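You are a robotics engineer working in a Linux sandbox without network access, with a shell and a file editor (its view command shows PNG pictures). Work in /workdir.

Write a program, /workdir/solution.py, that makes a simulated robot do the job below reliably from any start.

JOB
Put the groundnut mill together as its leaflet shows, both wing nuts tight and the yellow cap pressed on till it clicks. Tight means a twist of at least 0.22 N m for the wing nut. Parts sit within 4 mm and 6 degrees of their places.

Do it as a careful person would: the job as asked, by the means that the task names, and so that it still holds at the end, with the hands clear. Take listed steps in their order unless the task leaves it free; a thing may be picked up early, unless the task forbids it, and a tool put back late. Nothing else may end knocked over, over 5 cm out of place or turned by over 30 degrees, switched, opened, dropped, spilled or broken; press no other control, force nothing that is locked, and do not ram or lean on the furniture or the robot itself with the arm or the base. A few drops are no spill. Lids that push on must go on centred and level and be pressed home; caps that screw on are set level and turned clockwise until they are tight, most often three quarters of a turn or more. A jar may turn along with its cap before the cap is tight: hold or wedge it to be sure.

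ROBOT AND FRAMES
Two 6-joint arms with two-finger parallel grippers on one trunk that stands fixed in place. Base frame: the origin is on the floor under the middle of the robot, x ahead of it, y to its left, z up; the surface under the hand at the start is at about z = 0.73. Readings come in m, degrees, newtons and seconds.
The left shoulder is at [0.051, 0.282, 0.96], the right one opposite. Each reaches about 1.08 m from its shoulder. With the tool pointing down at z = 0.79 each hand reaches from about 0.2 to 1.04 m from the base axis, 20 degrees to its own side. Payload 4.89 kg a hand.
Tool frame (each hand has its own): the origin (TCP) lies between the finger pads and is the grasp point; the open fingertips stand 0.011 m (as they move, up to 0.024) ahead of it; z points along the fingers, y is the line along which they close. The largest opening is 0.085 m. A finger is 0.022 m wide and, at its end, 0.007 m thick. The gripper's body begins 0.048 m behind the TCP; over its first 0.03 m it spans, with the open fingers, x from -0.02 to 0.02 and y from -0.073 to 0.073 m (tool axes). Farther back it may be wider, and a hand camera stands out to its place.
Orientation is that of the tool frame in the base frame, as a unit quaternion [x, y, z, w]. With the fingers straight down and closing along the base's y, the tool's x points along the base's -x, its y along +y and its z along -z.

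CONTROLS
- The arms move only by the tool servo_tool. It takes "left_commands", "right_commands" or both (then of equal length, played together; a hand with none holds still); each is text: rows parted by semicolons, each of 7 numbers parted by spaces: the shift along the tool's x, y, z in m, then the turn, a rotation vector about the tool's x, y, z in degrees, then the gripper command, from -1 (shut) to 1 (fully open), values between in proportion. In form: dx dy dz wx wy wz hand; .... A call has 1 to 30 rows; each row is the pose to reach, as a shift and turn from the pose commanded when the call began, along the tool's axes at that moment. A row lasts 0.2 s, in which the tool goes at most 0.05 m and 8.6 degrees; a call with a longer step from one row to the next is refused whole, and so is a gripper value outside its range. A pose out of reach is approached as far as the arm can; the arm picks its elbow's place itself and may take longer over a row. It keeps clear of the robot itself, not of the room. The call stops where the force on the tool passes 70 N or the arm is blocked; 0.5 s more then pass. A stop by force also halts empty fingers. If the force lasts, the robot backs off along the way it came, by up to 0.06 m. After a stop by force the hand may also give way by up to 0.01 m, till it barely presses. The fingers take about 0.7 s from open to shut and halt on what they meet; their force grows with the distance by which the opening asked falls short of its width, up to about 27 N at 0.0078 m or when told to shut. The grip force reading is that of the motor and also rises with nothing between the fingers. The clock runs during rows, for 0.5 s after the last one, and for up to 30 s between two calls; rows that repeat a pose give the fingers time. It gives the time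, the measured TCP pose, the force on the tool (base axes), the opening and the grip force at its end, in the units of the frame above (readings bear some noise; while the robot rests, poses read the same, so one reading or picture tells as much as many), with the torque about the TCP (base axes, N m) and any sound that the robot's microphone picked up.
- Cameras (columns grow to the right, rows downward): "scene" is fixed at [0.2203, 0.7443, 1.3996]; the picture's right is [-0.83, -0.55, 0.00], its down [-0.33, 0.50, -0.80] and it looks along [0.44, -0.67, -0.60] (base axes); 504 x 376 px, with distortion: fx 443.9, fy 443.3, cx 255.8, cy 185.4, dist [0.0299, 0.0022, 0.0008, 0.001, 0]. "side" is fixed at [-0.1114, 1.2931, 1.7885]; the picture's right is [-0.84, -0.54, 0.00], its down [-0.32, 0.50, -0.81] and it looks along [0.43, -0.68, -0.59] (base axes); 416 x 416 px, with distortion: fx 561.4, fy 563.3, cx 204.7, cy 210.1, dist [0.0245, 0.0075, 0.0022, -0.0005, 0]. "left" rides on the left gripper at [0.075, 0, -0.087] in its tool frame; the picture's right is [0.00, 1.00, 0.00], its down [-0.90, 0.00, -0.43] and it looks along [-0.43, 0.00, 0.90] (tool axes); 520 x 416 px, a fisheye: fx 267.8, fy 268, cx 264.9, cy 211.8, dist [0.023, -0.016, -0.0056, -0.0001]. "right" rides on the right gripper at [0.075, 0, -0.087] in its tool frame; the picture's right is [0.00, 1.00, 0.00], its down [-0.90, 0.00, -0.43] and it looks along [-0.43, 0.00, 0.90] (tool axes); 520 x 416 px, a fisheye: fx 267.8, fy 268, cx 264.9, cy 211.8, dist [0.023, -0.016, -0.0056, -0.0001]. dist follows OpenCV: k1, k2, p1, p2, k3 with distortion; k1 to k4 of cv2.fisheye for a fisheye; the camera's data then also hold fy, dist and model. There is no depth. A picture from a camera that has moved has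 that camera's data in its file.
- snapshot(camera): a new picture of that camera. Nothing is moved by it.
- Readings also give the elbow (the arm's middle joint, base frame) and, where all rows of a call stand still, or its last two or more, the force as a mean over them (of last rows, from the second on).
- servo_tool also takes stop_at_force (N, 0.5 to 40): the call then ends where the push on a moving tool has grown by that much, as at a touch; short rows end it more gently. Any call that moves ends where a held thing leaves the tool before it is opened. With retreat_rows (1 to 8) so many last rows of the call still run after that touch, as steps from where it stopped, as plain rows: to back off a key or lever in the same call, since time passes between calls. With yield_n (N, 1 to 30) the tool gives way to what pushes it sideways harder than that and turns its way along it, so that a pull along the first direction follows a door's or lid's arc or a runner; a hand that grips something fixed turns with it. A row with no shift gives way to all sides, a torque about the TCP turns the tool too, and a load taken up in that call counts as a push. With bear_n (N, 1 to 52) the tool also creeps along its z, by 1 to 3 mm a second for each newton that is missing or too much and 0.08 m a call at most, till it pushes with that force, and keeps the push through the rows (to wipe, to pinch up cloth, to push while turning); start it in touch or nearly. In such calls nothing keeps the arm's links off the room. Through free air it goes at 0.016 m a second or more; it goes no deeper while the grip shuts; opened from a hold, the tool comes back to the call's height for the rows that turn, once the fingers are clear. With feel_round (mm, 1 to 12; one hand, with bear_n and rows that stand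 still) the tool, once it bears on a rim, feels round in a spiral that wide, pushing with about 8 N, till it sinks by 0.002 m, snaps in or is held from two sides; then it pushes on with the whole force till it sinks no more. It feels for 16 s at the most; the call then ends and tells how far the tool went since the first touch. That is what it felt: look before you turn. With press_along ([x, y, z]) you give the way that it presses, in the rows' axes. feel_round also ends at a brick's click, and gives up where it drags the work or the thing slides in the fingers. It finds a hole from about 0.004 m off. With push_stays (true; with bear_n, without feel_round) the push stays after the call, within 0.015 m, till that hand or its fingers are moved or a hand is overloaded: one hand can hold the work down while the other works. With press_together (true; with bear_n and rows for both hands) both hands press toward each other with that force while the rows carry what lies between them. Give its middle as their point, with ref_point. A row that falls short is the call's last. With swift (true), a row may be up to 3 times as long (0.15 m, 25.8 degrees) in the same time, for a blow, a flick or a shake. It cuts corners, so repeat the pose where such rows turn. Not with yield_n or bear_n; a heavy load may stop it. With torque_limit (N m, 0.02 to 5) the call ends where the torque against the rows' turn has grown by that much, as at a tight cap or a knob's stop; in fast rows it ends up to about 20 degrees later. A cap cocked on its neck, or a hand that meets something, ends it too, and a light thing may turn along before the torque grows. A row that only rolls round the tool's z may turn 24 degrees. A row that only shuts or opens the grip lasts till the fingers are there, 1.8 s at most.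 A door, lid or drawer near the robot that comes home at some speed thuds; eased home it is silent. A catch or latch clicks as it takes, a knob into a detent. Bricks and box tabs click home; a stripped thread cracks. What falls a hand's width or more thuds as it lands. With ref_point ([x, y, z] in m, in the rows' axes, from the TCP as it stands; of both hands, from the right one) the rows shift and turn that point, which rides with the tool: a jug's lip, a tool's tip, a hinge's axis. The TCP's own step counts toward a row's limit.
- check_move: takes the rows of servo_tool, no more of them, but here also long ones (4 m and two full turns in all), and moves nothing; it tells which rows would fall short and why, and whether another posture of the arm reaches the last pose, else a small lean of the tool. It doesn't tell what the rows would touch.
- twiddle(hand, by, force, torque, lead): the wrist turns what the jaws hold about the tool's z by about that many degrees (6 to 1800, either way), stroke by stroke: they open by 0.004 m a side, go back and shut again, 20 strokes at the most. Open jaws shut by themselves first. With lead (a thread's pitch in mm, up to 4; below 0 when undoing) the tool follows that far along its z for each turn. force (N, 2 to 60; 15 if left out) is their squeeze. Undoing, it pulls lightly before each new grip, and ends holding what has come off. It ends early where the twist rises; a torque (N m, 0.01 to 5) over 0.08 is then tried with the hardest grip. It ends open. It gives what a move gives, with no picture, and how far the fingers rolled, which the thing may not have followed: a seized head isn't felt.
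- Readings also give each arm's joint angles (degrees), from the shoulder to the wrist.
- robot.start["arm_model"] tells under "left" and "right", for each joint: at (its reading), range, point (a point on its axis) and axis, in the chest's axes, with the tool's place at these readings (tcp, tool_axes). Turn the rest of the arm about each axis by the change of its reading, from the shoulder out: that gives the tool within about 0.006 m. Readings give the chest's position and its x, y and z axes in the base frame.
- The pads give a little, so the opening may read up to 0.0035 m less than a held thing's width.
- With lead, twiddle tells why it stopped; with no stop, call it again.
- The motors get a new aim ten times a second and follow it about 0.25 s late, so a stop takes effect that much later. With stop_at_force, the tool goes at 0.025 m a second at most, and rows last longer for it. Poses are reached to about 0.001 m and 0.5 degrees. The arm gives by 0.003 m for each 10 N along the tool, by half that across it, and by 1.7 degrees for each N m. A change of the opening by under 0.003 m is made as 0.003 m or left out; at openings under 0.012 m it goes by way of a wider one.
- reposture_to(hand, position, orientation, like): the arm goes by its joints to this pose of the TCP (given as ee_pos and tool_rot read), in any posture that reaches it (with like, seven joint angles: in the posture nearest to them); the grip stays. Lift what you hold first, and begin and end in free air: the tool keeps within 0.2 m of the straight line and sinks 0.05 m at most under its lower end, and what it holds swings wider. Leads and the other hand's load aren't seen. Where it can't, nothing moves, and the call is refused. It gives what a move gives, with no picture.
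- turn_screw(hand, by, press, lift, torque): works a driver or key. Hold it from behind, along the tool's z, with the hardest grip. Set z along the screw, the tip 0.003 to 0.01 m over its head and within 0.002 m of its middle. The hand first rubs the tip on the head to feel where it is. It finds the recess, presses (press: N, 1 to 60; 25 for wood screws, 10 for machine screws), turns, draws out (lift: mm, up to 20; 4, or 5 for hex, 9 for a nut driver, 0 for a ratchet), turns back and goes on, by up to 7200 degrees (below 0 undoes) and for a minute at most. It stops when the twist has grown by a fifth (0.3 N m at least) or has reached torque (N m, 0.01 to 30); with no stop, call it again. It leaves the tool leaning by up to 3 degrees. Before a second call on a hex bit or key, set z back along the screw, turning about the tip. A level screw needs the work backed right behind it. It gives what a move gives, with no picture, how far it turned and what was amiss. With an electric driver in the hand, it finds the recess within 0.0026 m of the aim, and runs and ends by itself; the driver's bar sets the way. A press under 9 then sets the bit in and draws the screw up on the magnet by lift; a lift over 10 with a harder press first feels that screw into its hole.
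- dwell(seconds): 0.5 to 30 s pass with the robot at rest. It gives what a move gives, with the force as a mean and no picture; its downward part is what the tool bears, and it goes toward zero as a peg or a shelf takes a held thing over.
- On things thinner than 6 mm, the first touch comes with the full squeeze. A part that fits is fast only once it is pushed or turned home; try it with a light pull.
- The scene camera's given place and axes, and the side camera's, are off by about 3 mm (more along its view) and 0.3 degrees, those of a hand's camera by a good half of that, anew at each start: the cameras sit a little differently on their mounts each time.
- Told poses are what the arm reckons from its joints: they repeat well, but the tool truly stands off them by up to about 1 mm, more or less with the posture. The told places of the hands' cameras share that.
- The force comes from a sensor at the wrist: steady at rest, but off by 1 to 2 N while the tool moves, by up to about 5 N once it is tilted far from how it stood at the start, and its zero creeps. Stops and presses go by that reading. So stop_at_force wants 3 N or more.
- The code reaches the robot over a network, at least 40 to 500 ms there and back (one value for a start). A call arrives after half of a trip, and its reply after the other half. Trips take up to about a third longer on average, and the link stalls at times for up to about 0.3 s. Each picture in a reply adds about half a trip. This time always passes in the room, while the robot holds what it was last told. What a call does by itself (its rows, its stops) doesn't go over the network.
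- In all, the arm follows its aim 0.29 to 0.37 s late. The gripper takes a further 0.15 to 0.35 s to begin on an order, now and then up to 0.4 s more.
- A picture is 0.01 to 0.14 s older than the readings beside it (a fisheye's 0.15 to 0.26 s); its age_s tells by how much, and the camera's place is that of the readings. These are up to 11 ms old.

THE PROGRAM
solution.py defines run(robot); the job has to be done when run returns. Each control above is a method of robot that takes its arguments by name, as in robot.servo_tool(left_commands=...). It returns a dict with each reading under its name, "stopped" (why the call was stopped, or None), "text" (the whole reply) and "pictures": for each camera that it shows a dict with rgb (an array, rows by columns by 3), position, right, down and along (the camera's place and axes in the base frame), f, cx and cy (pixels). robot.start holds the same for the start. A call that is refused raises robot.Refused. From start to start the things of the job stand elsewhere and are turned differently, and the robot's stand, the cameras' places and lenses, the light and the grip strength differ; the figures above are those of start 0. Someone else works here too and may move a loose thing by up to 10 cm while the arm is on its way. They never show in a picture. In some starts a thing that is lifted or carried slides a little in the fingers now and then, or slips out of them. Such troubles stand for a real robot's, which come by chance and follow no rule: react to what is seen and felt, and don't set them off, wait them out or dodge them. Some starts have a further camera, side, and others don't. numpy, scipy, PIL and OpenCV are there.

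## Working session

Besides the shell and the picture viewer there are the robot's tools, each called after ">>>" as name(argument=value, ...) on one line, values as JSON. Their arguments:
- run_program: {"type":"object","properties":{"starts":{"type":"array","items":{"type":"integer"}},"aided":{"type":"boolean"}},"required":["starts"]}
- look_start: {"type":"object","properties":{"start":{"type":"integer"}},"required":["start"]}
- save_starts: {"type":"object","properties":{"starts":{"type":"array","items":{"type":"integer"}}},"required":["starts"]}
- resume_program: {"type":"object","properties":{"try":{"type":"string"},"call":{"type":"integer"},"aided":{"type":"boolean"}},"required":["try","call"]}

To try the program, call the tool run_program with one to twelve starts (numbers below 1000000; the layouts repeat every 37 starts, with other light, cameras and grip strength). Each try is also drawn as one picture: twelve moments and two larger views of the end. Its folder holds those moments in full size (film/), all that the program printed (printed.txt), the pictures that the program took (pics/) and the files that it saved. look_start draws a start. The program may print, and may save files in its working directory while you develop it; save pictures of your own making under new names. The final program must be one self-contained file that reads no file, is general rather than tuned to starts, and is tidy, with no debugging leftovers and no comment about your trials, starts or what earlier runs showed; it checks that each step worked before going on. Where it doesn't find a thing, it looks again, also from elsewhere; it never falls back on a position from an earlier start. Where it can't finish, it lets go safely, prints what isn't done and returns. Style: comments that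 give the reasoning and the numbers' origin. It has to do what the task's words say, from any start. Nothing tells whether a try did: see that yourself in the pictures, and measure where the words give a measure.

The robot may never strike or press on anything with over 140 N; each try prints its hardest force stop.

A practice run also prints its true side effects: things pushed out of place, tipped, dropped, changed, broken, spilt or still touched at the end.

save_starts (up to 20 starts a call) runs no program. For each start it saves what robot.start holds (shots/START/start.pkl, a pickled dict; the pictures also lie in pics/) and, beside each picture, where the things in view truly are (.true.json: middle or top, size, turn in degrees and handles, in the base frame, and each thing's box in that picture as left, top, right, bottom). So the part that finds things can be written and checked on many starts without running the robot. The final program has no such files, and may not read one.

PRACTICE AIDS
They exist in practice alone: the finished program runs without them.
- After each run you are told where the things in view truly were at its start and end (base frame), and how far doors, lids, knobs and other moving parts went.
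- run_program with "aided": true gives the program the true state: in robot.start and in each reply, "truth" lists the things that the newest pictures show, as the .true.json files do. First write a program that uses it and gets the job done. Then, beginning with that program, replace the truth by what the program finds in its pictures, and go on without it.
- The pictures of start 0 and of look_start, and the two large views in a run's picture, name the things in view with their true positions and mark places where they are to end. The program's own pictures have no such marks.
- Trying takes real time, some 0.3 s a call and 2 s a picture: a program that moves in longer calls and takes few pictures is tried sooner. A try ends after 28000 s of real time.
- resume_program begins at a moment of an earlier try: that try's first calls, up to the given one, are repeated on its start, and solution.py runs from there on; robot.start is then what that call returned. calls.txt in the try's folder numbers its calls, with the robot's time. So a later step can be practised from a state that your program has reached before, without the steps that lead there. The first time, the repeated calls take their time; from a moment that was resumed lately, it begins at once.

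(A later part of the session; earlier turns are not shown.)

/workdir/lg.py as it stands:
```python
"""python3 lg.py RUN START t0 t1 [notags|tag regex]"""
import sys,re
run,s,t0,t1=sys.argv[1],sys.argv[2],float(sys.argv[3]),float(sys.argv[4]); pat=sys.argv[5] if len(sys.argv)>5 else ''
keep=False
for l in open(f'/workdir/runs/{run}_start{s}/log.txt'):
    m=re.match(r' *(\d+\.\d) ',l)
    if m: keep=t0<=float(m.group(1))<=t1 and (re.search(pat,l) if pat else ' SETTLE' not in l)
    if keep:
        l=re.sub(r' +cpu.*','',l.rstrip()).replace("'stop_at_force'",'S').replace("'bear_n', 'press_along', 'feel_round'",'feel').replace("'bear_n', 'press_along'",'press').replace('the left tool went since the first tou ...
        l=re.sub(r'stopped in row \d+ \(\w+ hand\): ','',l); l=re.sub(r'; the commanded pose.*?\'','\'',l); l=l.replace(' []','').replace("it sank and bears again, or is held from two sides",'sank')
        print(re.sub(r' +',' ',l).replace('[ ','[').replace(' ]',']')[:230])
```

>>> run_program(starts=[423,424,425,426,427,428,429,430], aided=true)

```text
start 423: the program ran to its end; ended at 2037 s after 948 calls; force stops 0; side effects: none; picture: runs/043_start423/film.png
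truly, at the start (base frame, m): mill base middle [0.848, 0.042, 0.823], turned -82.0 degrees; paste pan middle [0.911, 0.308, 0.747], turned 0.0 degrees; spindle bush middle [0.926, 0.212, 0.748], turned 11.0 degrees; mill spindle middle [0.843, -0.146, 0.843], turned -93.0 degrees; grinding burr middle [0.589, 0.258, 0.737], turned -121.0 degrees; feed worm middle [0.782, 0.208, 0.75], turned 99.0 degrees; post spacer middle [0.549, 0.051, 0.762], turned -87.0 degrees; post spacer middle [0.849, 0.187, 0.762], turned -93.0 degrees; post spacer middle [0.819, -0.248, 0.739], turned 28.0 degrees; post spacer middle [0.719, 0.066, 0.774], turned -98.0 degrees; grinding plate middle [0.699, 0.076, 0.736], turned -98.0 degrees; mill hopper middle [0.745, 0.325, 0.76], turned 149.0 degrees; mill bridge middle [0.603, 0.054, 0.736], turned -93.0 degrees; mill crank middle [0.599, -0.16, 0.759], turned 63.0 degrees; wing nut middle [0.71, 0.203, 0.739], turned 24.0 degrees; wing nut middle [0.692, -0.081, 0.739], turned 42.0 degrees
truly, at the end (base frame, m): mill base middle [0.848, 0.042, 0.823], turned -82.0 degrees; paste pan middle [0.848, 0.041, 0.761], turned -21.0 degrees; spindle bush middle [0.848, 0.042, 0.767], turned 1.0 degrees; mill spindle middle [0.848, 0.042, 0.852], turned -82.0 degrees; grinding burr middle [0.848, 0.042, 0.798], turned -142.0 degrees; feed worm middle [0.848, 0.042, 0.826], turned 98.0 degrees; post spacer middle [0.839, 0.109, 0.776], turned -66.0 degrees; post spacer middle [0.857, -0.025, 0.853], turned -100.0 degrees; post spacer middle [0.819, -0.248, 0.739], turned 28.0 degrees; post spacer middle [0.858, -0.026, 0.776], turned -171.0 degrees; grinding plate middle [0.848, 0.042, 0.814], turned -82.0 degrees; mill hopper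 middle [0.848, 0.042, 0.841], turned 129.0 degrees; mill bridge middle [0.603, 0.054, 0.736], turned -93.0 degrees; mill crank middle [0.599, -0.16, 0.759], turned 63.0 degrees; wing nut middle [0.71, 0.203, 0.739], turned 24.0 degrees; wing nut middle [0.692, -0.081, 0.739], turned 42.0 degrees
Trying again: the spindle slipped out of the fingers.
Trying again: the spacer is not where it was.
Trying again: the spacer is not where it was.
Trying again: the spacer slipped out of the fingers.
Trying again: the spacer is not to be seen.
Trying again: the spacer is not to be seen.
Trying again: the spacer is not where it was.
Trying again: the spacer is not to be seen.
Trying again: the spacer is not to be seen.
Trying again: the spacer is not to be seen.
Trying again: the spacer is not to be seen.
Trying again: the spacer is not to be seen.
Not done, because the spacer is not to be seen. Still to mount: spacer, bridge, wing nut, wing nut, crank, cap

start 424: the program ran to its end; ended at 1522 s after 669 calls; force stops 0; side effects: none; picture: runs/043_start424/film.png
truly, at the start (base frame, m): mill base middle [0.765, 0.225, 0.823], turned -90.0 degrees; paste pan middle [0.861, 0.453, 0.747], turned -112.0 degrees; spindle bush middle [0.891, 0.29, 0.748], turned 180.0 degrees; mill spindle middle [0.764, 0.021, 0.843], turned -98.0 degrees; grinding burr middle [0.552, 0.481, 0.737], turned 33.0 degrees; feed worm middle [0.637, 0.465, 0.75], turned -43.0 degrees; post spacer middle [0.638, 0.247, 0.774], turned 14.0 degrees; post spacer middle [0.594, 0.146, 0.762], turned -165.0 degrees; post spacer middle [0.551, 0.002, 0.762], turned 102.0 degrees; post spacer middle [0.885, 0.202, 0.762], turned -130.0 degrees; grinding plate middle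 [0.647, 0.222, 0.736], turned -96.0 degrees; mill hopper middle [0.727, 0.397, 0.76], turned -1.0 degrees; mill bridge middle [0.523, 0.128, 0.736], turned -70.0 degrees; mill crank middle [0.612, 0.059, 0.759], turned -71.0 degrees; wing nut middle [0.861, 0.153, 0.739], turned 31.0 degrees; wing nut middle [0.501, -0.012, 0.739], turned 129.0 degrees
truly, at the end (base frame, m): mill base middle [0.765, 0.225, 0.823], turned -90.0 degrees; paste pan middle [0.764, 0.225, 0.761], turned -126.0 degrees; spindle bush middle [0.765, 0.225, 0.767], turned -180.0 degrees; mill spindle middle [0.765, 0.225, 0.852], turned -89.0 degrees; grinding burr middle [0.765, 0.225, 0.799], turned 31.0 degrees; feed worm middle [0.765, 0.225, 0.826], turned -87.0 degrees; post spacer middle [0.764, 0.157, 0.776], turned 15.0 degrees; post spacer middle [0.765, 0.293, 0.776], turned -150.0 degrees; post spacer middle [0.765, 0.293, 0.853], turned 129.0 degrees; post spacer middle [0.765, 0.157, 0.853], turned -146.0 degrees; grinding plate middle [0.765, 0.225, 0.814], turned -90.0 degrees; mill hopper middle [0.764, 0.225, 0.841], turned 37.0 degrees; mill bridge middle [0.765, 0.225, 0.891], turned -90.0 degrees; mill crank middle [0.766, 0.182, 0.952], turned -89.0 degrees; wing nut middle [0.765, 0.293, 0.906], turned 15.0 degrees; wing nut middle [0.765, 0.157, 0.906], turned 123.0 degrees
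Trying again: the pan is not where it was.
Trying again: the hopper has shifted in the fingers.
Trying again: the hopper slipped out of the fingers.
The mill is together.

start 425: the program ran to its end; ended at 1564 s after 716 calls; force stops 0; side effects: none; picture: runs/043_start425/film.png
truly, at the start (base frame, m): mill base middle [0.715, 0.175, 0.823], turned -90.0 degrees; paste pan middle [0.792, 0.383, 0.747], turned -46.0 degrees; spindle bush middle [0.673, 0.335, 0.748], turned 76.0 degrees; mill spindle middle [0.718, -0.039, 0.843], turned -99.0 degrees; grinding burr middle [0.604, 0.315, 0.737], turned -103.0 degrees; feed worm middle [0.532, 0.263, 0.75], turned -111.0 degrees; post spacer middle [0.514, -0.005, 0.762], turned -145.0 degrees; post spacer middle [0.755, 0.03, 0.762], turned -49.0 degrees; post spacer middle [0.475, 0.008, 0.739], turned -84.0 degrees; post spacer middle [0.628, 0.14, 0.762], turned 59.0 degrees; grinding plate middle [0.539, 0.132, 0.736], turned 84.0 degrees; mill hopper middle [0.627, 0.442, 0.76], turned -180.0 degrees; mill bridge middle [0.463, 0.153, 0.736], turned -91.0 degrees; mill crank middle [0.571, -0.04, 0.759], turned -96.0 degrees; wing nut middle [0.806, 0.267, 0.739], turned -66.0 degrees; wing nut middle [0.837, 0.162, 0.739], turned -114.0 degrees
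truly, at the end (base frame, m): mill base middle [0.715, 0.175, 0.823], turned -90.0 degrees; paste pan middle [0.715, 0.176, 0.761], turned -61.0 degrees; spindle bush middle [0.715, 0.175, 0.767], turned 66.0 degrees; mill spindle middle [0.715, 0.174, 0.852], turned -90.0 degrees; grinding burr middle [0.715, 0.175, 0.799], turned -147.0 degrees; feed worm middle [0.714, 0.175, 0.826], turned -90.0 degrees; post spacer middle [0.715, 0.243, 0.776], turned -123.0 degrees; post spacer middle [0.715, 0.243, 0.853], turned -34.0 degrees; post spacer middle [0.715, 0.107, 0.776], turned 123.0 degrees; post spacer middle [0.714, 0.107, 0.853], turned 89.0 degrees; grinding plate middle [0.715, 0.175, 0.814], turned 90.0 degrees; mill hopper middle [0.715, 0.176, 0.841], turned -166.0 degrees; mill bridge middle [0.715, 0.175, 0.891], turned -90.0 degrees; mill crank middle [0.715, 0.13, 0.952], turned -90.0 degrees; wing nut middle [0.715, 0.243, 0.906], turned -104.0 degrees; wing nut middle [0.715, 0.107, 0.906], turned -164.0 degrees
Trying again: the plate is not where it was.
Trying again: the bridge slipped out of the fingers.
The mill is together.

start 426: the program ran to its end; ended at 1157 s after 586 calls; force stops 0; side effects: none; picture: runs/043_start426/film.png
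truly, at the start (base frame, m): mill base middle [0.758, 0.133, 0.823], turned -97.0 degrees; paste pan middle [0.825, 0.319, 0.747], turned -12.0 degrees; spindle bush middle [0.877, 0.053, 0.748], turned -151.0 degrees; mill spindle middle [0.806, -0.144, 0.843], turned -86.0 degrees; grinding burr middle [0.554, 0.326, 0.737], turned -9.0 degrees; feed worm middle [0.813, -0.016, 0.75], turned -35.0 degrees; post spacer middle [0.518, 0.027, 0.762], turned -74.0 degrees; post spacer middle [0.902, -0.188, 0.762], turned 151.0 degrees; post spacer middle [0.725, -0.158, 0.762], turned 90.0 degrees; post spacer middle [0.653, -0.216, 0.762], turned 27.0 degrees; grinding plate middle [0.625, 0.082, 0.736], turned -94.0 degrees; mill hopper middle [0.656, 0.302, 0.76], turned -79.0 degrees; mill bridge middle [0.533, 0.137, 0.736], turned 86.0 degrees; mill crank middle [0.663, -0.076, 0.759], turned -67.0 degrees; wing nut middle [0.551, -0.058, 0.739], turned 5.0 degrees; wing nut middle [0.571, -0.113, 0.739], turned 171.0 degrees
truly, at the end (base frame, m): mill base middle [0.758, 0.133, 0.823], turned -97.0 degrees; paste pan middle [0.758, 0.132, 0.761], turned -19.0 degrees; spindle bush middle [0.758, 0.133, 0.767], turned -141.0 degrees; mill spindle middle [0.758, 0.133, 0.852], turned -86.0 degrees; grinding burr middle [0.758, 0.133, 0.798], turned -24.0 degrees; feed worm middle [0.758, 0.133, 0.826], turned -22.0 degrees; post spacer middle [0.749, 0.066, 0.776], turned -74.0 degrees; post spacer middle [0.902, -0.188, 0.762], turned 151.0 degrees; post spacer middle [0.767, 0.201, 0.776], turned 120.0 degrees; post spacer middle [0.653, -0.216, 0.762], turned 27.0 degrees; grinding plate middle [0.587, 0.156, 0.736], turned -94.0 degrees; mill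 hopper middle [0.724, -0.027, 0.76], turned -77.0 degrees; mill bridge middle [0.533, 0.137, 0.736], turned 86.0 degrees; mill crank middle [0.663, -0.076, 0.759], turned -67.0 degrees; wing nut middle [0.551, -0.058, 0.739], turned 5.0 degrees; wing nut middle [0.571, -0.113, 0.739], turned 171.0 degrees
Trying again: the plate is not where it was.
Trying again: there is no way to take the plate.
Trying again: there is no way to take the plate.
Trying again: there is no way to put the plate in.
Trying again: there is no way to take the plate.
Trying again: there is no way to take the plate.
Trying again: there is no way to take the plate.
Trying again: there is no way to put the plate in.
Not done, because there is no way to put the plate in. Still to mount: plate, hopper, spacer, spacer, bridge, wing nut, wing nut, crank, cap

start 427: the program ran to its end; ended at 1194 s after 534 calls; force stops 0; side effects: none; picture: runs/043_start427/film.png
truly, at the start (base frame, m): mill base middle [0.855, 0.052, 0.823], turned -97.0 degrees; paste pan middle [0.943, 0.249, 0.747], turned 94.0 degrees; spindle bush middle [0.84, 0.213, 0.748], turned -125.0 degrees; mill spindle middle [0.883, -0.134, 0.843], turned -95.0 degrees; grinding burr middle [0.621, 0.214, 0.737], turned 121.0 degrees; feed worm middle [0.747, -0.047, 0.75], turned -58.0 degrees; post spacer middle [0.706, 0.087, 0.774], turned 126.0 degrees; post spacer middle [0.895, -0.09, 0.774], turned -27.0 degrees; post spacer middle [1.007, 0.023, 0.762], turned 54.0 degrees; post spacer middle [0.754, -0.099, 0.762], turned 2.0 degrees; grinding plate middle [0.732, 0.075, 0.736], turned -88.0 degrees; mill hopper middle [0.743, 0.337, 0.76], turned 12.0 degrees; mill bridge middle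 [0.638, 0.024, 0.736], turned 72.0 degrees; mill crank middle [0.705, -0.122, 0.759], turned -90.0 degrees; wing nut middle [0.636, -0.154, 0.739], turned 179.0 degrees; wing nut middle [0.758, -0.154, 0.739], turned -2.0 degrees
truly, at the end (base frame, m): mill base middle [0.855, 0.052, 0.823], turned -97.0 degrees; paste pan middle [0.855, 0.051, 0.761], turned 87.0 degrees; spindle bush middle [0.855, 0.052, 0.767], turned -131.0 degrees; mill spindle middle [0.883, -0.134, 0.843], turned -95.0 degrees; grinding burr middle [0.621, 0.214, 0.737], turned 121.0 degrees; feed worm middle [0.747, -0.047, 0.75], turned -58.0 degrees; post spacer middle [0.706, 0.087, 0.774], turned 126.0 degrees; post spacer middle [0.895, -0.09, 0.774], turned -27.0 degrees; post spacer middle [0.812, 0.214, 0.762], turned 54.0 degrees; post spacer middle [0.754, -0.099, 0.762], turned 2.0 degrees; grinding plate middle [0.732, 0.075, 0.736], turned -88.0 degrees; mill hopper middle [0.743, 0.337, 0.76], turned 12.0 degrees; mill bridge middle [0.638, 0.024, 0.736], turned 72.0 degrees; mill crank middle [0.705, -0.122, 0.759], turned -90.0 degrees; wing nut middle [0.636, -0.154, 0.739], turned 179.0 degrees; wing nut middle [0.758, -0.154, 0.739], turned -2.0 degrees
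Trying again: the spindle is not to be seen.
Trying again: the spindle is not to be seen.
Trying again: the spindle is not to be seen.
Trying again: the spindle is not to be seen.
Trying again: the spindle is not to be seen.
Trying again: the spindle is not to be seen.
Trying again: the spindle is not to be seen.
Trying again: the spindle is not to be seen.
Not done, because the spindle is not to be seen. Still to mount: spindle, burr, worm, spacer, spacer, plate, hopper, spacer, spacer, bridge, wing nut, wing nut, crank, cap

start 428: the program ran to its end; ended at 1501 s after 657 calls; force stops 0; side effects: none; picture: runs/043_start428/film.png
truly, at the start (base frame, m): mill base middle [0.804, 0.101, 0.823], turned -94.0 degrees; paste pan middle [1.004, 0.301, 0.747], turned -93.0 degrees; spindle bush middle [0.959, 0.131, 0.748], turned 75.0 degrees; mill spindle middle [0.861, -0.115, 0.843], turned -76.0 degrees; grinding burr middle [0.611, 0.321, 0.737], turned -156.0 degrees; feed worm middle [0.88, 0.366, 0.75], turned 1.0 degrees; post spacer middle [0.914, 0.216, 0.762], turned -148.0 degrees; post spacer middle [0.846, -0.212, 0.762], turned 32.0 degrees; post spacer middle [0.946, 0.023, 0.762], turned -101.0 degrees; post spacer middle [0.674, -0.003, 0.762], turned 114.0 degrees; grinding plate middle [0.679, 0.089, 0.736], turned -90.0 degrees; mill hopper middle [0.766, 0.27, 0.76], turned -73.0 degrees; mill bridge middle [0.609, 0.062, 0.736], turned -90.0 degrees; mill crank middle [0.668, -0.167, 0.759], turned -109.0 degrees; wing nut middle [0.626, 0.222, 0.739], turned -27.0 degrees; wing nut middle [0.659, -0.056, 0.739], turned 39.0 degrees
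truly, at the end (base frame, m): mill base middle [0.803, 0.101, 0.823], turned -95.0 degrees; paste pan middle [0.804, 0.1, 0.761], turned -128.0 degrees; spindle bush middle [0.803, 0.101, 0.767], turned 71.0 degrees; mill spindle middle [0.803, 0.1, 0.852], turned -34.0 degrees; grinding burr middle [0.803, 0.1, 0.799], turned -155.0 degrees; feed worm middle [0.803, 0.1, 0.826], turned -35.0 degrees; post spacer middle [0.809, 0.168, 0.776], turned -145.0 degrees; post spacer middle [0.798, 0.033, 0.853], turned 12.0 degrees; post spacer middle [0.809, 0.169, 0.853], turned -136.0 degrees; post spacer middle [0.797, 0.033, 0.776], turned 124.0 degrees; grinding plate middle [0.803, 0.1, 0.814], turned -95.0 degrees; mill hopper middle [0.803, 0.1, 0.841], turned -84.0 degrees; mill bridge middle [0.803, 0.101, 0.891], turned -95.0 degrees; mill crank middle [0.799, 0.057, 0.952], turned -94.0 degrees; wing nut middle [0.809, 0.168, 0.906], turned -66.0 degrees; wing nut middle [0.798, 0.033, 0.906], turned 28.0 degrees
Trying again: the hopper slipped out of the fingers.
The mill is together.

start 429: the program ran to its end; ended at 3367 s after 1355 calls; force stops 0; side effects: none; picture: runs/043_start429/film.png
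truly, at the start (base frame, m): mill base middle [0.758, 0.067, 0.823], turned 89.0 degrees; paste pan middle [0.776, 0.351, 0.747], turned 93.0 degrees; spindle bush middle [0.84, 0.243, 0.748], turned 70.0 degrees; mill spindle middle [0.801, -0.119, 0.843], turned -94.0 degrees; grinding burr middle [0.529, 0.332, 0.737], turned -8.0 degrees; feed worm middle [0.586, 0.166, 0.75], turned -14.0 degrees; post spacer middle [0.725, -0.133, 0.762], turned -83.0 degrees; post spacer middle [0.506, -0.048, 0.762], turned 6.0 degrees; post spacer middle [0.604, -0.213, 0.762], turned 148.0 degrees; post spacer middle [0.721, -0.211, 0.762], turned -80.0 degrees; grinding plate middle [0.602, 0.044, 0.736], turned -79.0 degrees; mill hopper middle [0.65, 0.303, 0.76], turned 107.0 degrees; mill bridge middle [0.474, 0.201, 0.736], turned 84.0 degrees; mill crank middle [0.588, -0.119, 0.759], turned -96.0 degrees; wing nut middle [0.53, -0.146, 0.739], turned -100.0 degrees; wing nut middle [0.85, 0.025, 0.739], turned 118.0 degrees
truly, at the end (base frame, m): mill base middle [0.759, 0.066, 0.823], turned 88.0 degrees; paste pan middle [0.759, 0.065, 0.761], turned 73.0 degrees; spindle bush middle [0.76, 0.066, 0.767], turned 53.0 degrees; mill spindle middle [0.76, 0.065, 0.852], turned -89.0 degrees; grinding burr middle [0.76, 0.066, 0.799], turned -28.0 degrees; feed worm middle [0.76, 0.065, 0.826], turned -29.0 degrees; post spacer middle [0.756, -0.003, 0.853], turned -50.0 degrees; post spacer middle [0.763, 0.133, 0.776], turned 20.0 degrees; post spacer middle [0.757, -0.003, 0.776], turned 159.0 degrees; post spacer middle [0.763, 0.133, 0.853], turned -52.0 degrees; grinding plate middle [0.76, 0.065, 0.814], turned -92.0 degrees; mill hopper middle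 [0.759, 0.065, 0.841], turned 92.0 degrees; mill bridge middle [0.76, 0.065, 0.891], turned 88.0 degrees; mill crank middle [0.76, 0.022, 0.952], turned -89.0 degrees; wing nut middle [0.757, -0.002, 0.906], turned -109.0 degrees; wing nut middle [0.762, 0.134, 0.906], turned 135.0 degrees
Trying again: the pan slipped out of the fingers.
Trying again: the wing nut slipped out of the fingers.
Trying again: the wing nut is not where it was.
Trying again: the cap slipped out of the fingers.
Trying again: the cap does not go in.
Trying again: the cap does not go in.
Trying again: there is no way to take the cap.
Trying again: the cap does not go in.
Trying again: the right hand met something.
Trying again: the cap does not go in.
Trying again: the right hand met something.
Not done, because the right hand met something. Still to mount: cap

start 430: the program ran to its end; ended at 1297 s after 580 calls; force stops 0; side effects: none; picture: runs/043_start430/film.png
truly, at the start (base frame, m): mill base middle [0.807, 0.18, 0.823], turned -90.0 degrees; paste pan middle [0.906, 0.414, 0.747], turned -13.0 degrees; spindle bush middle [0.904, 0.309, 0.748], turned 74.0 degrees; mill spindle middle [0.838, -0.031, 0.843], turned -94.0 degrees; grinding burr middle [0.58, 0.381, 0.737], turned -123.0 degrees; feed worm middle [0.722, 0.534, 0.75], turned 96.0 degrees; post spacer middle [0.625, 0.287, 0.762], turned 50.0 degrees; post spacer middle [0.957, -0.108, 0.762], turned -134.0 degrees; post spacer middle [0.661, 0.032, 0.762], turned 168.0 degrees; post spacer middle [0.941, 0.154, 0.762], turned 53.0 degrees; grinding plate middle [0.667, 0.235, 0.736], turned -92.0 degrees; mill hopper middle [0.735, 0.414, 0.76], turned -33.0 degrees; mill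 bridge middle [0.6, 0.175, 0.736], turned -90.0 degrees; mill crank middle [0.684, -0.056, 0.759], turned 171.0 degrees; wing nut middle [0.915, 0.235, 0.739], turned -31.0 degrees; wing nut middle [0.856, 0.065, 0.739], turned -171.0 degrees
truly, at the end (base frame, m): mill base middle [0.807, 0.18, 0.823], turned -90.0 degrees; paste pan middle [0.807, 0.179, 0.761], turned -28.0 degrees; spindle bush middle [0.807, 0.18, 0.767], turned 56.0 degrees; mill spindle middle [0.807, 0.18, 0.852], turned -91.0 degrees; grinding burr middle [0.807, 0.18, 0.798], turned -150.0 degrees; feed worm middle [0.734, 0.415, 0.75], turned 117.0 degrees; post spacer middle [0.625, 0.287, 0.762], turned 50.0 degrees; post spacer middle [0.957, -0.108, 0.762], turned -134.0 degrees; post spacer middle [0.661, 0.032, 0.762], turned 168.0 degrees; post spacer middle [0.941, 0.154, 0.762], turned 53.0 degrees; grinding plate middle [0.667, 0.235, 0.736], turned -92.0 degrees; mill hopper middle [0.734, 0.415, 0.76], turned -34.0 degrees; mill bridge middle [0.6, 0.175, 0.736], turned -90.0 degrees; mill crank middle [0.684, -0.056, 0.759], turned 171.0 degrees; wing nut middle [0.915, 0.235, 0.739], turned -31.0 degrees; wing nut middle [0.856, 0.065, 0.739], turned -171.0 degrees
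Trying again: the worm slipped out of the fingers.
Trying again: the worm is not to be seen.
Trying again: the worm is not to be seen.
Trying again: the worm is not to be seen.
Trying again: the worm is not to be seen.
Trying again: the worm is not to be seen.
Trying again: the worm is not to be seen.
Trying again: the worm is not to be seen.
Not done, because the worm is not to be seen. Still to mount: worm, spacer, spacer, plate, hopper, spacer, spacer, bridge, wing nut, wing nut, crank, cap
```

```bash
cd /workdir; python3 summ.py 043; grep -l "leant on" runs/043*/log.txt; cat src/y_debug.py; cat off.py
```

```text
423 t ['2037.4'] feel 2 Not done, because the spacer is not to be seen. Still to mount: spacer, bridge, wing nut, wing nut, crank, cap 
    289 R: the spindle slipped out of the fingers; 
    548 R: the spacer is not where it was; 
    671 R: the spacer is not where it was; 
    860 R: the spacer slipped out of the fingers; 
    1250 R: the spacer is not to be seen; 
    1345 R: the spacer is not to be seen; 
    1477 R: the spacer is not where it was; 
    1565 R: the spacer is not to be seen; 
    1671 R: the spacer is not to be seen; 
    1788 R: the spacer is not to be seen; 
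    1904 R: the spacer is not to be seen; 
    2022 R: the spacer is not to be seen;
424 t ['1521.6'] feel 10 The mill is together. 
    172 R: the pan is not where it was; 
    645 R: the hopper has shifted in the fingers; 
    652 R: the hopper slipped out of the fingers; nut(2154.3291 -0.4397) nut(2167.0619 -0.3708)
425 t ['1563.5'] feel 3 The mill is together. 
    494 R: the plate is not where it was; 
    830 R: the bridge slipped out of the fingers; nut(2178.8974 -0.3692) nut(2176.2458 -0.3999)
426 t ['1157.4'] feel 3 Not done, because there is no way to put the plate in. Still to mount: plate, hopper, spacer, spacer, bridge,  
    508 R: the plate is not where it was; 
    630 R: there is no way to take the plate; 
    711 R: there is no way to take the plate; 
    801 R: there is no way to put the plate in; 
    887 R: there is no way to take the plate; 
    973 R: there is no way to take the plate; 
    1058 R: there is no way to take the plate; 
    1143 R: there is no way to put the plate in;
427 t ['1194.2'] feel 0 Not done, because the spindle is not to be seen. Still to mount: spindle, burr, worm, spacer, spacer, plate, h 
    229 R: the spindle is not to be seen; 
    394 R: the spindle is not to be seen; 
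    495 R: the spindle is not to be seen; 
    631 R: the spindle is not to be seen; 
    770 R: the spindle is not to be seen; 
    903 R: the spindle is not to be seen; 
    1036 R: the spindle is not to be seen; 
    1169 R: the spindle is not to be seen;
428 t ['1501.2'] feel 1 The mill is together. 
    580 R: the hopper slipped out of the fingers; nut(2167.7636 -0.3499) nut(2166.2964 -0.3604)
429 t ['3366.5'] feel 34 Not done, because the right hand met something. Still to mount: cap 
    196 R: the pan slipped out of the fingers; thud@704(plate) 
    979 R: the wing nut slipped out of the fingers; nut(2167.933 -0.3914) 
    1443 R: the wing nut is not where it was; nut(2161.2598 -0.3798) thud@1861(cap) 
    1861 R: the cap slipped out of the fingers; 
    2176 R: the cap does not go in; 
    2542 R: the cap does not go in; 
    2660 R: there is no way to take the cap; 
    2983 R: the cap does not go in; thud@2998(cap) 
    2999 R: the right hand met something; 
    3341 R: the cap does not go in; thud@3356(cap) 
    3357 R: the right hand met something;
430 t ['1296.6'] feel 1 Not done, because the worm is not to be seen. Still to mount: worm, spacer, spacer, plate, hopper, spacer, spa 
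    398 R: the worm slipped out of the fingers; 
    493 R: the worm is not to be seen; 
    618 R: the worm is not to be seen; 
    748 R: the worm is not to be seen; 
    874 R: the worm is not to be seen; 
    999 R: the worm is not to be seen; 
    1125 R: the worm is not to be seen; 
    1285 R: the worm is not to be seen;


# ---- development only
import pickle, resource, time, traceback, types
np.set_printoptions(precision=4, suppress=True, linewidth=250)
LOG = open('log.txt', 'w')
DBG = dict(t=0.0, n=0, truth=[], records=[], calls=0)
NAMES = {'base': 'mill base', 'pan': 'paste pan', 'bush': 'spindle bush', 'spindle': 'mill spindle', 'burr': 'grinding burr', 'worm': 'feed worm',
         'spacer': 'post spacer', 'plate': 'grinding plate', 'hopper': 'mill hopper', 'bridge': 'mill bridge', 'wing nut': 'wing nut',
         'crank': 'mill crank', 'cap': 'spindle cap'}


def log(*a):
    print('%6.1f' % DBG['t'], *a, file=LOG, flush=True)


def note_call(arm, steps, options, reply):
    DBG['t'] = reply['time_s']; DBG['calls'] += 1
    extra = [l[:150] for l in reply['text'].split('\n') if not l.startswith(('left_', 'right_', 'chest', 'time_s', 'left joints', 'right joints', 'stops so far'))]
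    extra = ['F' if 'as much as was asked' in e else e for e in extra]
    log('   .', DBG['calls'] + DBG['n'], arm.name[0], len(steps), arm.pose[:3, 3], 'roll %.1f tilt %.1f' % (arm.posture(arm.pose)[2], 180 - lean(arm.pose)), 'w %.4f' % arm.opening,
        'F', reply[arm.name + '_force'], 'tw %.2f' % arm.twist, list(options), extra or '')


def note_view(arm, reply):
    view = View(reply['pictures'][arm.name], arm)
    DBG['n'] += 1
    view.id, view.truth = DBG['n'], reply.get('truth') or []
    pic = dict(reply['pictures'][arm.name]); pic['rgb'] = cv2.imencode('.png', pic['rgb'])[1]
    pickle.dump(dict(pic=pic, arm=arm.name, pose=arm.pose, opening=arm.opening, mount=arm.mount, truth=view.truth), open('v%03d.pkl' % view.id, 'wb'))
    return view


def versus(part, views):
    c = [t for v in views for t in v.truth if t['name'] == NAMES.get(part.kind.name)]
    if not c:
        return ''
    t = min(c, key=lambda t: length(part.middle - t['centre']))
    yaw = ' yaw %.1f' % wrap(heading(part.pose[:3, 0]) - t['yaw'], part.kind.period) if part.kind.period else ''
    return 'ERR %s%s tilt %s/%.1f' % (((part.middle - t['centre']) * 1000).round(1), yaw, t['tilt'], lean(part.pose))


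def note(tag, **k):
    part, views, msg = k.get('part'), k.get('views', []), ''
    if part is not None:
        msg += '%s %s' % (part.kind.name, part.middle)
    if 'support' in k:
        msg += ' sup %.2f' % k['support']
    if 'before' in k:
        d = part.middle - Part(part.kind, k['before']).middle
        if 'arm' in k:
            d = d @ k['arm'].pose[:3, :3]
        R = part.pose[:3, :3] @ k['before'][:3, :3].T
        msg += ' moved %s rot %s' % ((d * 1000).round(1), (Rotation.from_matrix(R).as_rotvec(degrees=True) @ (k['arm'].pose[:3, :3] if 'arm' in k else np.eye(3))).round(1))
    if part is not None and views:
        msg += ' ' + versus(part, views)
    if tag == 'plan':
        p = k['plan']; g = p.grip; T = p.goal @ inverse(g.held.pose)
        msg += ' %s cost %.1f/%.1f tilt %.0f->%.0f roll %.0f->%.0f rise %.3f goal %s' % (g.arm.name, g.cost, p.cost, 180 - lean(g.pose), 180 - lean(T), g.arm.posture(g.pose)[2], g.arm.posture(T)[2], p.rise, p.goal[:3, 3])
    if tag == 'survey':
        DBG['survey'] = [types.SimpleNamespace(truth=v.truth) for v in views]
    if tag == 'found':
        job = k['job']
        for p in job.parts:
            msg += '\n          %s %s lean %.0f %s' % (p.kind.name, p.middle, lean(p.pose), versus(p, DBG['survey']))
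        msg += '\n          hemmed ' + str([(p.kind.name, p.middle.round(3)) for p in job.hemmed_in])
        DBG['job'] = job
    for key in ('why', 'miss', 'colour', 'foot', 'through', 'turned', 'zero', 'clicked', 'top'):
        if key in k:
            msg += ' %s %s' % (key, round(k[key], 4) if isinstance(k[key], float) else k[key])
    log(tag.upper(), msg, [v.id for v in views][:4] or '', 'cpu %.0f' % time.process_time())
    job = DBG.get('job')
    DBG['records'].append(dict(tag=tag, t=DBG['t'], views=[v.id for v in views], part=part and (part.kind.name, part.pose), before=k.get('before'), support=k.get('support'), extra={a: b for a, b in k.items() if isinstance(b, (float, str, bool))},
                               mill=job and [(p.kind.name, p.pose) for p in job.mill], loose=job and [(p.kind.name, p.pose) for p in job.loose + job.holder],
                               surfaces=job.surfaces.astype(np.float32) if tag == 'found' else None))


RESUME = None
DEFAULTS = {}
STOP_AT = None
STATES = {}


def freeze(o):
    if isinstance(o, Kind): return ('#kind', o.name)
    if isinstance(o, Part): return ('#part', id(o), o.kind.name, o.pose.copy(), o.studied)
    if isinstance(o, Arm): return ('#arm', o.name)
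    if isinstance(o, (list, set)): return type(o)(freeze(x) for x in o)
    return copy.deepcopy(o) if isinstance(o, np.random.Generator) else o


def checkpoint(job, step):
    calls = DBG['calls'] + DBG['n']
    STATES[calls] = dict(job={k: freeze(v) if k != 'first_look' else ([], []) for k, v in vars(job).items()}, step=step.__name__, dbg={k: DBG[k] for k in ('t', 'n', 'calls')},
                         arms=[{k: freeze(v) for k, v in vars(a).items() if k != 'robot'} for a in job.arms])
    if STOP_AT is not None and job.done >= STOP_AT:
        raise GiveUp('test ends')
    if step.__name__ == 'recover' or len(job.mill) <= job.done + 1 or job.seat.kind in (NUT, CAP):
        log('STEP', calls, step.__name__, job.done, job.seat.kind.name)


def resumed(job, step):
    return getattr(job, RESUME['step']) if RESUME else step


real_init = Job.__init__


def thawing_init(job, robot):
    if not RESUME:
        return real_init(job, robot)
    kinds = {k.name: k for k in globals().values() if isinstance(k, Kind)}
    arms, parts = {n: Arm.__new__(Arm) for n in ('left', 'right')}, {}

    def thaw(o):
        if isinstance(o, tuple) and o and isinstance(o[0], str):
            if o[0] == '#kind': return kinds[o[1]]
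            if o[0] == '#arm': return arms[o[1]]
            p = parts.setdefault(o[1], Part(kinds[o[2]], o[3])); p.studied = o[4]
            return p
        return type(o)(thaw(x) for x in o) if isinstance(o, (list, set)) else o
    for d in RESUME['arms']:
        vars(arms[d['name']]).update({k: thaw(v) for k, v in d.items()}, robot=robot)
    vars(job).update({k: thaw(v) for k, v in RESUME['job'].items()})
    DBG.update(RESUME['dbg'], job=job, survey=[])
    views = []
    for d in RESUME['first'][0]:
        d['pic']['rgb'] = cv2.imdecode(d['pic']['rgb'], 1)
        views.append(View(d['pic'], arms[d['arm']]))
        views[-1].hand = Part(gripper(d['opening']), d['pose'])
    job.first_look = views, [Part(kinds[n], T) for n, T in RESUME['first'][1]]
    for k, v in DEFAULTS.items():
        vars(job).setdefault(k, v)


Job.__init__ = thawing_init
real_run = run


def run(robot):
    try:
        real_run(robot)
    except BaseException:
        log(traceback.format_exc())
        print(traceback.format_exc()[-600:])
    pickle.dump(DBG['records'], open('records.pkl', 'wb'))
    pickle.dump(STATES, open('states.pkl', 'wb'))
    log('END', resource.getrusage(0).ru_maxrss // 1024, 'MB')
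"""offline Job from a checkpoint"""
from dev import *
def job_at(run,call):
    S=pickle.load(open(f'/workdir/runs/{run}/states.pkl','rb'))[call]
    arms,parts={n:Arm.__new__(Arm) for n in('left','right')},{}
    def thaw(o):
        if isinstance(o,tuple) and o and isinstance(o[0],str):
            if o[0]=='#kind': return BYNAME[o[1]]
            if o[0]=='#arm': return arms[o[1]]
            p=parts.setdefault(o[1],Part(BYNAME[o[2]],o[3])); p.studied=o[4]; return p
        return type(o)(thaw(x) for x in o) if isinstance(o,(list,set)) else o
    for d in S['arms']: vars(arms[d['name']]).update({k:thaw(v) for k,v in d.items()})
    job=Job.__new__(Job); vars(job).update({k:thaw(v) for k,v in S['job'].items()}); return job
def staging(job,part,keep=()):
    return plan_staging(job.grips(part,rough=True),part,job.relief(part),job.relief(part,also=[*keep,*job.future_mill()]),job.area)
def say(p):
    if not p: return 'none'
    g=p.grip; T=p.goal@inverse(g.held.pose)
    return '%s cost %.1f/%.1f tilt %.0f->%.0f roll %.0f->%.0f w %.3f goal %s lean %.0f'%(g.arm.name,g.cost,p.cost,180-lean(g.pose),180-lean(T),g.arm.posture(g.pose)[2],g.arm.posture(T)[2],g.width,Part(g.held.kind,p.goal).middle,lean(p.goal))
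def top_map(job,name='a',extra=()):
    r=job.relief(); h=r.tops[0][260:800,260:980]; im=cv2.applyColorMap((np.sqrt(np.clip((h-TABLE)/0.25,0,1))*255).astype(np.uint8),cv2.COLORMAP_TURBO)[...,::-1].copy()
    for a,b in job.area.convex_hull: cv2.line(im,*[tuple(int(v) for v in ((job.area.points[k]-r.CORNER)/r.CELL-260)[::-1]) for k in(a,b)],(255,255,255),1)
    for pts in extra:
        x,y=r.cells(pts); im[np.clip(x-260,0,539),np.clip(y-260,0,719)]=255
    save(name,np.ascontiguousarray(im[::-1,::-1]))
```

View /workdir/runs/043_start423/film.png

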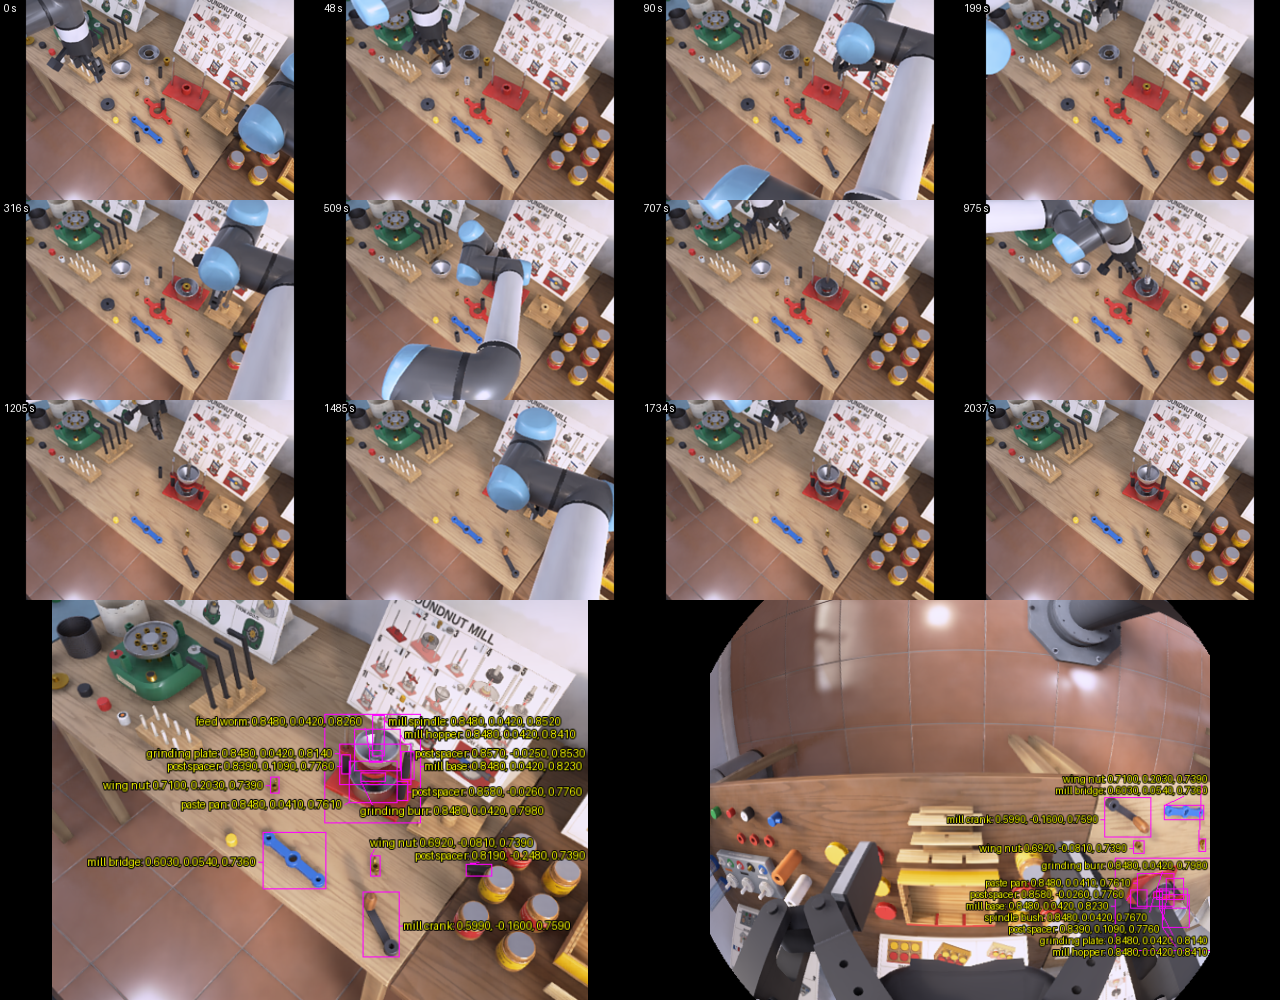

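```bash
cd /workdir; cat dev.py; cat t_a.py; cat t_det2.py; python3 lg.py 043 423 0 3000 'FOUND|RETRY|SURVEY' | cut -c1-160 | head -30; grep -A19 FOUND runs/043_start423/log.txt | head -22
```

```text
import sys,pickle,glob,time,json
def source(upto='x'):
    return ''.join(open(f).read() for f in sorted(glob.glob('/workdir/src/*.py')) if f.split('/')[-1][0]<=upto)
def note(*a,**k): pass
exec(compile(source(),'solution','exec'))
from cam import save,tile,load
np.set_printoptions(precision=4,suppress=True,linewidth=200)
KINDS={'mill base':BASE,'paste pan':PAN,'spindle bush':BUSH,'mill spindle':SPINDLE,'grinding burr':BURR,'feed worm':WORM,'post spacer':SPACER,'grinding plate':PLATE,'mill hopper':HOPPER,'mill bridge':BRIDGE,'wing nut':NUT,'mill crank':CRANK,'spindle cap':CAP}
def true_pose(t):
    k=KINDS[t['name']]; mid=(k.low+k.high)/2
    T=shift(*t['centre'])@turn(UP,t['yaw'])
    if t['tilt']>5: return T@turn(Y,t['tilt'])@shift(*-mid)
    T=T@shift(*-mid); T[2,3]=t['foot_top_z'][0]
    return T
def all_truth(ds):
    out={}
    for d in ds:
        for t in d['truth'] or []:
            if t['name'] in KINDS: out[(t['name'],tuple(t['centre']))]=t
    return list(out.values())
class FakeArm:
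    def __init__(s,name):
        s.name=name; s.wood=np.array([165,125,108.]); s.opening=0.085; s.mount_error=np.eye(4)
        s.mount=np.eye(4); a=unit(np.array([-0.4305,0,0.9026])); s.mount[:3,:3]=np.c_[Y,np.cross(a,Y),a]; s.mount[:3,3]=[0.0751,0,-0.0877]
def survey_data(start,run='023'):
    ds=[load(f'{run}_start{start}/'[:-1]+'','s%02d'%k) if 0 else pickle.load(open(f'/workdir/runs/{run}_start{start}/s%02d.pkl'%k,'rb')) for k in range(16)]
    arms=[FakeArm('left'),FakeArm('right')]
    views=[]
    for k,d in enumerate(ds):
        a=arms[k//8]; a.pose=shift(*d['p']); a.pose[:3,:3]=Rotation.from_quat(d['q']).as_matrix(); views.append(View(d['pic'],a))
    return views,all_truth(ds),arms
STARTS=[1,2,3,5,6,8,15,16,18,25,29,36]
def draw(parts,view,focus=None,size=400,gamma=1,others=()):
    pts=[]
    for p in parts:
        e=Edges(p,[view],others); 
        if len(e.points): pts.append(view.project(e.points))
    if not pts: return np.zeros((size,size,3),np.uint8)
    uv=np.vstack(pts); c=(uv.min(0)+uv.max(0))/2; half=max((uv.max(0)-uv.min(0)).max()/2+6,12)
    s=size/(2*half); M=np.array([[s,0,size/2-s*c[0]],[0,s,size/2-s*c[1]]])
    im=cv2.warpAffine(view.rgb,M,(size,size),flags=cv2.INTER_CUBIC); im=(255*(im.clip(0,255)/255)**gamma).astype(np.uint8)
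    for u in uv@M[:,:2].T+M[:,2]: cv2.circle(im,tuple(np.round(u).astype(int)),1,(0,255,0),-1)
    return np.ascontiguousarray(im[::-1,::-1])
ARMS={}
def view_of(run,n,error=None):
    d=pickle.load(open(f'/workdir/runs/{run}/v%03d.pkl'%n,'rb')); pic=d['pic']; pic['rgb']=cv2.imdecode(pic['rgb'],1)
    a=ARMS.setdefault((run,d['arm']),FakeArm(d['arm'])); a.pose=d['pose']; a.opening=d['opening']
    if 'mount' in d and error!='keep': a.mount=d['mount']
    v=View(pic,a); v.truth=d['truth']; v.id=n; return v
def records(run): return pickle.load(open(f'/workdir/runs/{run}/records.pkl','rb'))
BYNAME={k.name:k for k in [*KINDS.values(),HOLDER]}
def parts_of(l): return [Part(BYNAME[n],T) for n,T in l or []]
NAMES={k.name:n for n,k in KINDS.items()}
def truth_of(part,views):
    c=[t for v in views for t in v.truth if t['name']==NAMES.get(part.kind.name)]
    return min(c,key=lambda t:length(part.middle-t['centre'])) if c else None
def calibrate_run(run):
    V=[view_of(run,n,'keep') for n in range(1,21)]
    for name in ('left','right'): calibrate([v for v in V if v.arm.name==name])
from dev import *
import sys
def show(run,ids,name='a',parts=None,n=3):
    ims=[]
    for i in ids:
        v=view_of(run,i); im=np.ascontiguousarray(v.rgb.clip(0,255).astype(np.uint8))
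        for p in (parts or {}).get(i,[]):
            e=Edges(p,[v])
            for u in v.project(e.points)[::2]: cv2.circle(im,tuple(np.round(u).astype(int)),0,(0,255,0),-1)
        ims.append(im[::-1,::-1])
    return ims
def last_parts(run,ids):
    out={}
    for r in records(run):
        if r['part'] and r['tag'] in('toppled','refit','load','seated'):
            for i in r['views']: out[i]=[Part(BYNAME[r['part'][0]],r['part'][1])]
    return out
if __name__=='__main__':
    ims=[]
    for a in sys.argv[1:]:
        run,ids=a.split(':'); ids=list(map(int,ids.split(',')))
        ims+=show(run,ids,parts=last_parts(run,ids))
    save('a',tile(ims,3))
exec(open('/workdir/dev.py').read())
for s,kind in ((3,SPACER),):
    views,TR,arms=survey_data(s)
    S=map_surfaces(views); views=views[::2]
    known=find_parts([BASE,PLATE,BRIDGE,HOPPER,BURR],views,[],S); calibrate(known,views)
    vol=colour_volume(views)
    tr=[t for t in TR if KINDS[t['name']] is kind]; print(s,[(t['centre'],t['tilt']) for t in tr])
    for merit,part in candidates(kind,0,vol,14):
        near,others=best_views(part,views,4),neighbours(part,known,0.15)
        d=min(length(part.middle-t['centre']) for t in tr)
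        cs=colour_share(part,near,others); cov=is_covered(part,S); sup=fit_resting(part,near,others) if len(near)>1 else 0
        if d<0.02 or sup>0.3: print('  ',part.middle.round(3),'d %.3f merit %.2f colour %.2f sup %.2f'%(d,merit,cs,sup),cov,overlaps(part,known),plausibility(part,vol,known))
 92.2 SURVEY [1, 2, 3, 4]
 92.2 FOUND
 base [0.8479 0.0427 0.8232] lean 0 ERR [-0.1 0.7 0.2] yaw 0.1 tilt 0/0.0
 plate [0.6986 0.0762 0.7356] lean 0 ERR [-0.4 0.2 -0.4] yaw 0.5 tilt 0/0.0
 bridge [0.6021 0.054 0.7356] lean 0 ERR [-0.9 0. -0.4] yaw 0.3 tilt 0/0.0
 hopper [0.7451 0.325 0.7599] lean 0 ERR [0.1 -0. -0.1] tilt 0/0.0
 pan [0.9104 0.3088 0.7469] lean 0 ERR [-0.6 0.8 -0.1] tilt 0/0.0
 burr [0.5884 0.2582 0.7372] lean 0 ERR [-0.6 0.2 0.2] yaw 0.6 tilt 0/0.0
 crank [0.5989 -0.1603 0.759] lean 0 ERR [-0.1 -0.3 0.] yaw -0.1 tilt 0/0.0
 worm [0.7821 0.208 0.7492] lean 0 ERR [0.1 0. -0.8] yaw 12.6 tilt 0/0.0
 spindle [0.8429 -0.1457 0.8424] lean 0 ERR [-0.1 0.3 -0.6] yaw -23.4 tilt 0/0.0
 bush [0.9257 0.2127 0.7477] lean 0 ERR [-0.3 0.7 -0.3] tilt 0/0.0
 cap [0.5546 0.1767 0.7386] lean 0
 wing nut [0.71 0.2035 0.7387] lean 0 ERR [0. 0.5 -0.3] yaw 0.5 tilt 0/0.0
 wing nut [0.6919 -0.0811 0.7387] lean 0 ERR [-0.1 -0.1 -0.3] yaw 0.9 tilt 0/0.0
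 spacer [0.8491 0.1883 0.7619] lean 0 ERR [0.1 1.3 -0.1] tilt 0/0.0
 spacer [0.5482 0.0505 0.7619] lean 0 ERR [-0.8 -0.5 -0.1] tilt 0/0.0
 spacer [0.7186 0.0674 0.7739] lean 0 ERR [-0.4 1.4 -0.1] tilt 0/0.0
 spacer [0.7778 0.21 0.7619] lean 0 ERR [-71.2 23. -0.1] tilt 0/0.0
 holder [0.8431 -0.1451 0.75] lean 0
 hemmed
 289.6 RETRY why the spindle slipped out of the fingers
 376.4 SURVEY [38, 39, 40, 41]
 376.4 FOUND
 base [0.8476 0.0426 0.8232] lean 0 ERR [-0.4 0.6 0.2] yaw 0.4 tilt 0/0.0
 bush [0.847 0.044 0.7667] lean 0 ERR [-1. 2. -0.3] tilt 0/0.0
 pan [0.8476 0.0426 0.7609] lean 0 ERR [-0.4 1.6 -0.1] tilt 0/0.0
 plate [0.6986 0.0762 0.7356] lean 0 ERR [-0.4 0.2 -0.4] yaw 0.5 tilt 0/0.0
 bridge [0.6021 0.054 0.7356] lean 0 ERR [-0.9 0. -0.4] yaw 0.3 tilt 0/0.0
 hopper [0.7451 0.325 0.7599] lean 0 ERR [0.1 -0. -0.1] tilt 0/0.0
  92.2 FOUND 
          base [0.8479 0.0427 0.8232] lean 0 ERR [-0.1  0.7  0.2] yaw 0.1 tilt 0/0.0
          plate [0.6986 0.0762 0.7356] lean 0 ERR [-0.4  0.2 -0.4] yaw 0.5 tilt 0/0.0
          bridge [0.6021 0.054  0.7356] lean 0 ERR [-0.9  0.  -0.4] yaw 0.3 tilt 0/0.0
          hopper [0.7451 0.325  0.7599] lean 0 ERR [ 0.1 -0.  -0.1] tilt 0/0.0
          pan [0.9104 0.3088 0.7469] lean 0 ERR [-0.6  0.8 -0.1] tilt 0/0.0
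          burr [0.5884 0.2582 0.7372] lean 0 ERR [-0.6  0.2  0.2] yaw 0.6 tilt 0/0.0
          crank [ 0.5989 -0.1603  0.759 ] lean 0 ERR [-0.1 -0.3  0. ] yaw -0.1 tilt 0/0.0
          worm [0.7821 0.208  0.7492] lean 0 ERR [ 0.1  0.  -0.8] yaw 12.6 tilt 0/0.0
          spindle [ 0.8429 -0.1457  0.8424] lean 0 ERR [-0.1  0.3 -0.6] yaw -23.4 tilt 0/0.0
          bush [0.9257 0.2127 0.7477] lean 0 ERR [-0.3  0.7 -0.3] tilt 0/0.0
          cap [0.5546 0.1767 0.7386] lean 0 
          wing nut [0.71   0.2035 0.7387] lean 0 ERR [ 0.   0.5 -0.3] yaw 0.5 tilt 0/0.0
          wing nut [ 0.6919 -0.0811  0.7387] lean 0 ERR [-0.1 -0.1 -0.3] yaw 0.9 tilt 0/0.0
          spacer [0.8491 0.1883 0.7619] lean 0 ERR [ 0.1  1.3 -0.1] tilt 0/0.0
          spacer [0.5482 0.0505 0.7619] lean 0 ERR [-0.8 -0.5 -0.1] tilt 0/0.0
          spacer [0.7186 0.0674 0.7739] lean 0 ERR [-0.4  1.4 -0.1] tilt 0/0.0
          spacer [0.7778 0.21   0.7619] lean 0 ERR [-71.2  23.   -0.1] tilt 0/0.0
          holder [ 0.8431 -0.1451  0.75  ] lean 0 
          hemmed []  cpu 28
--
 376.4 FOUND 
```

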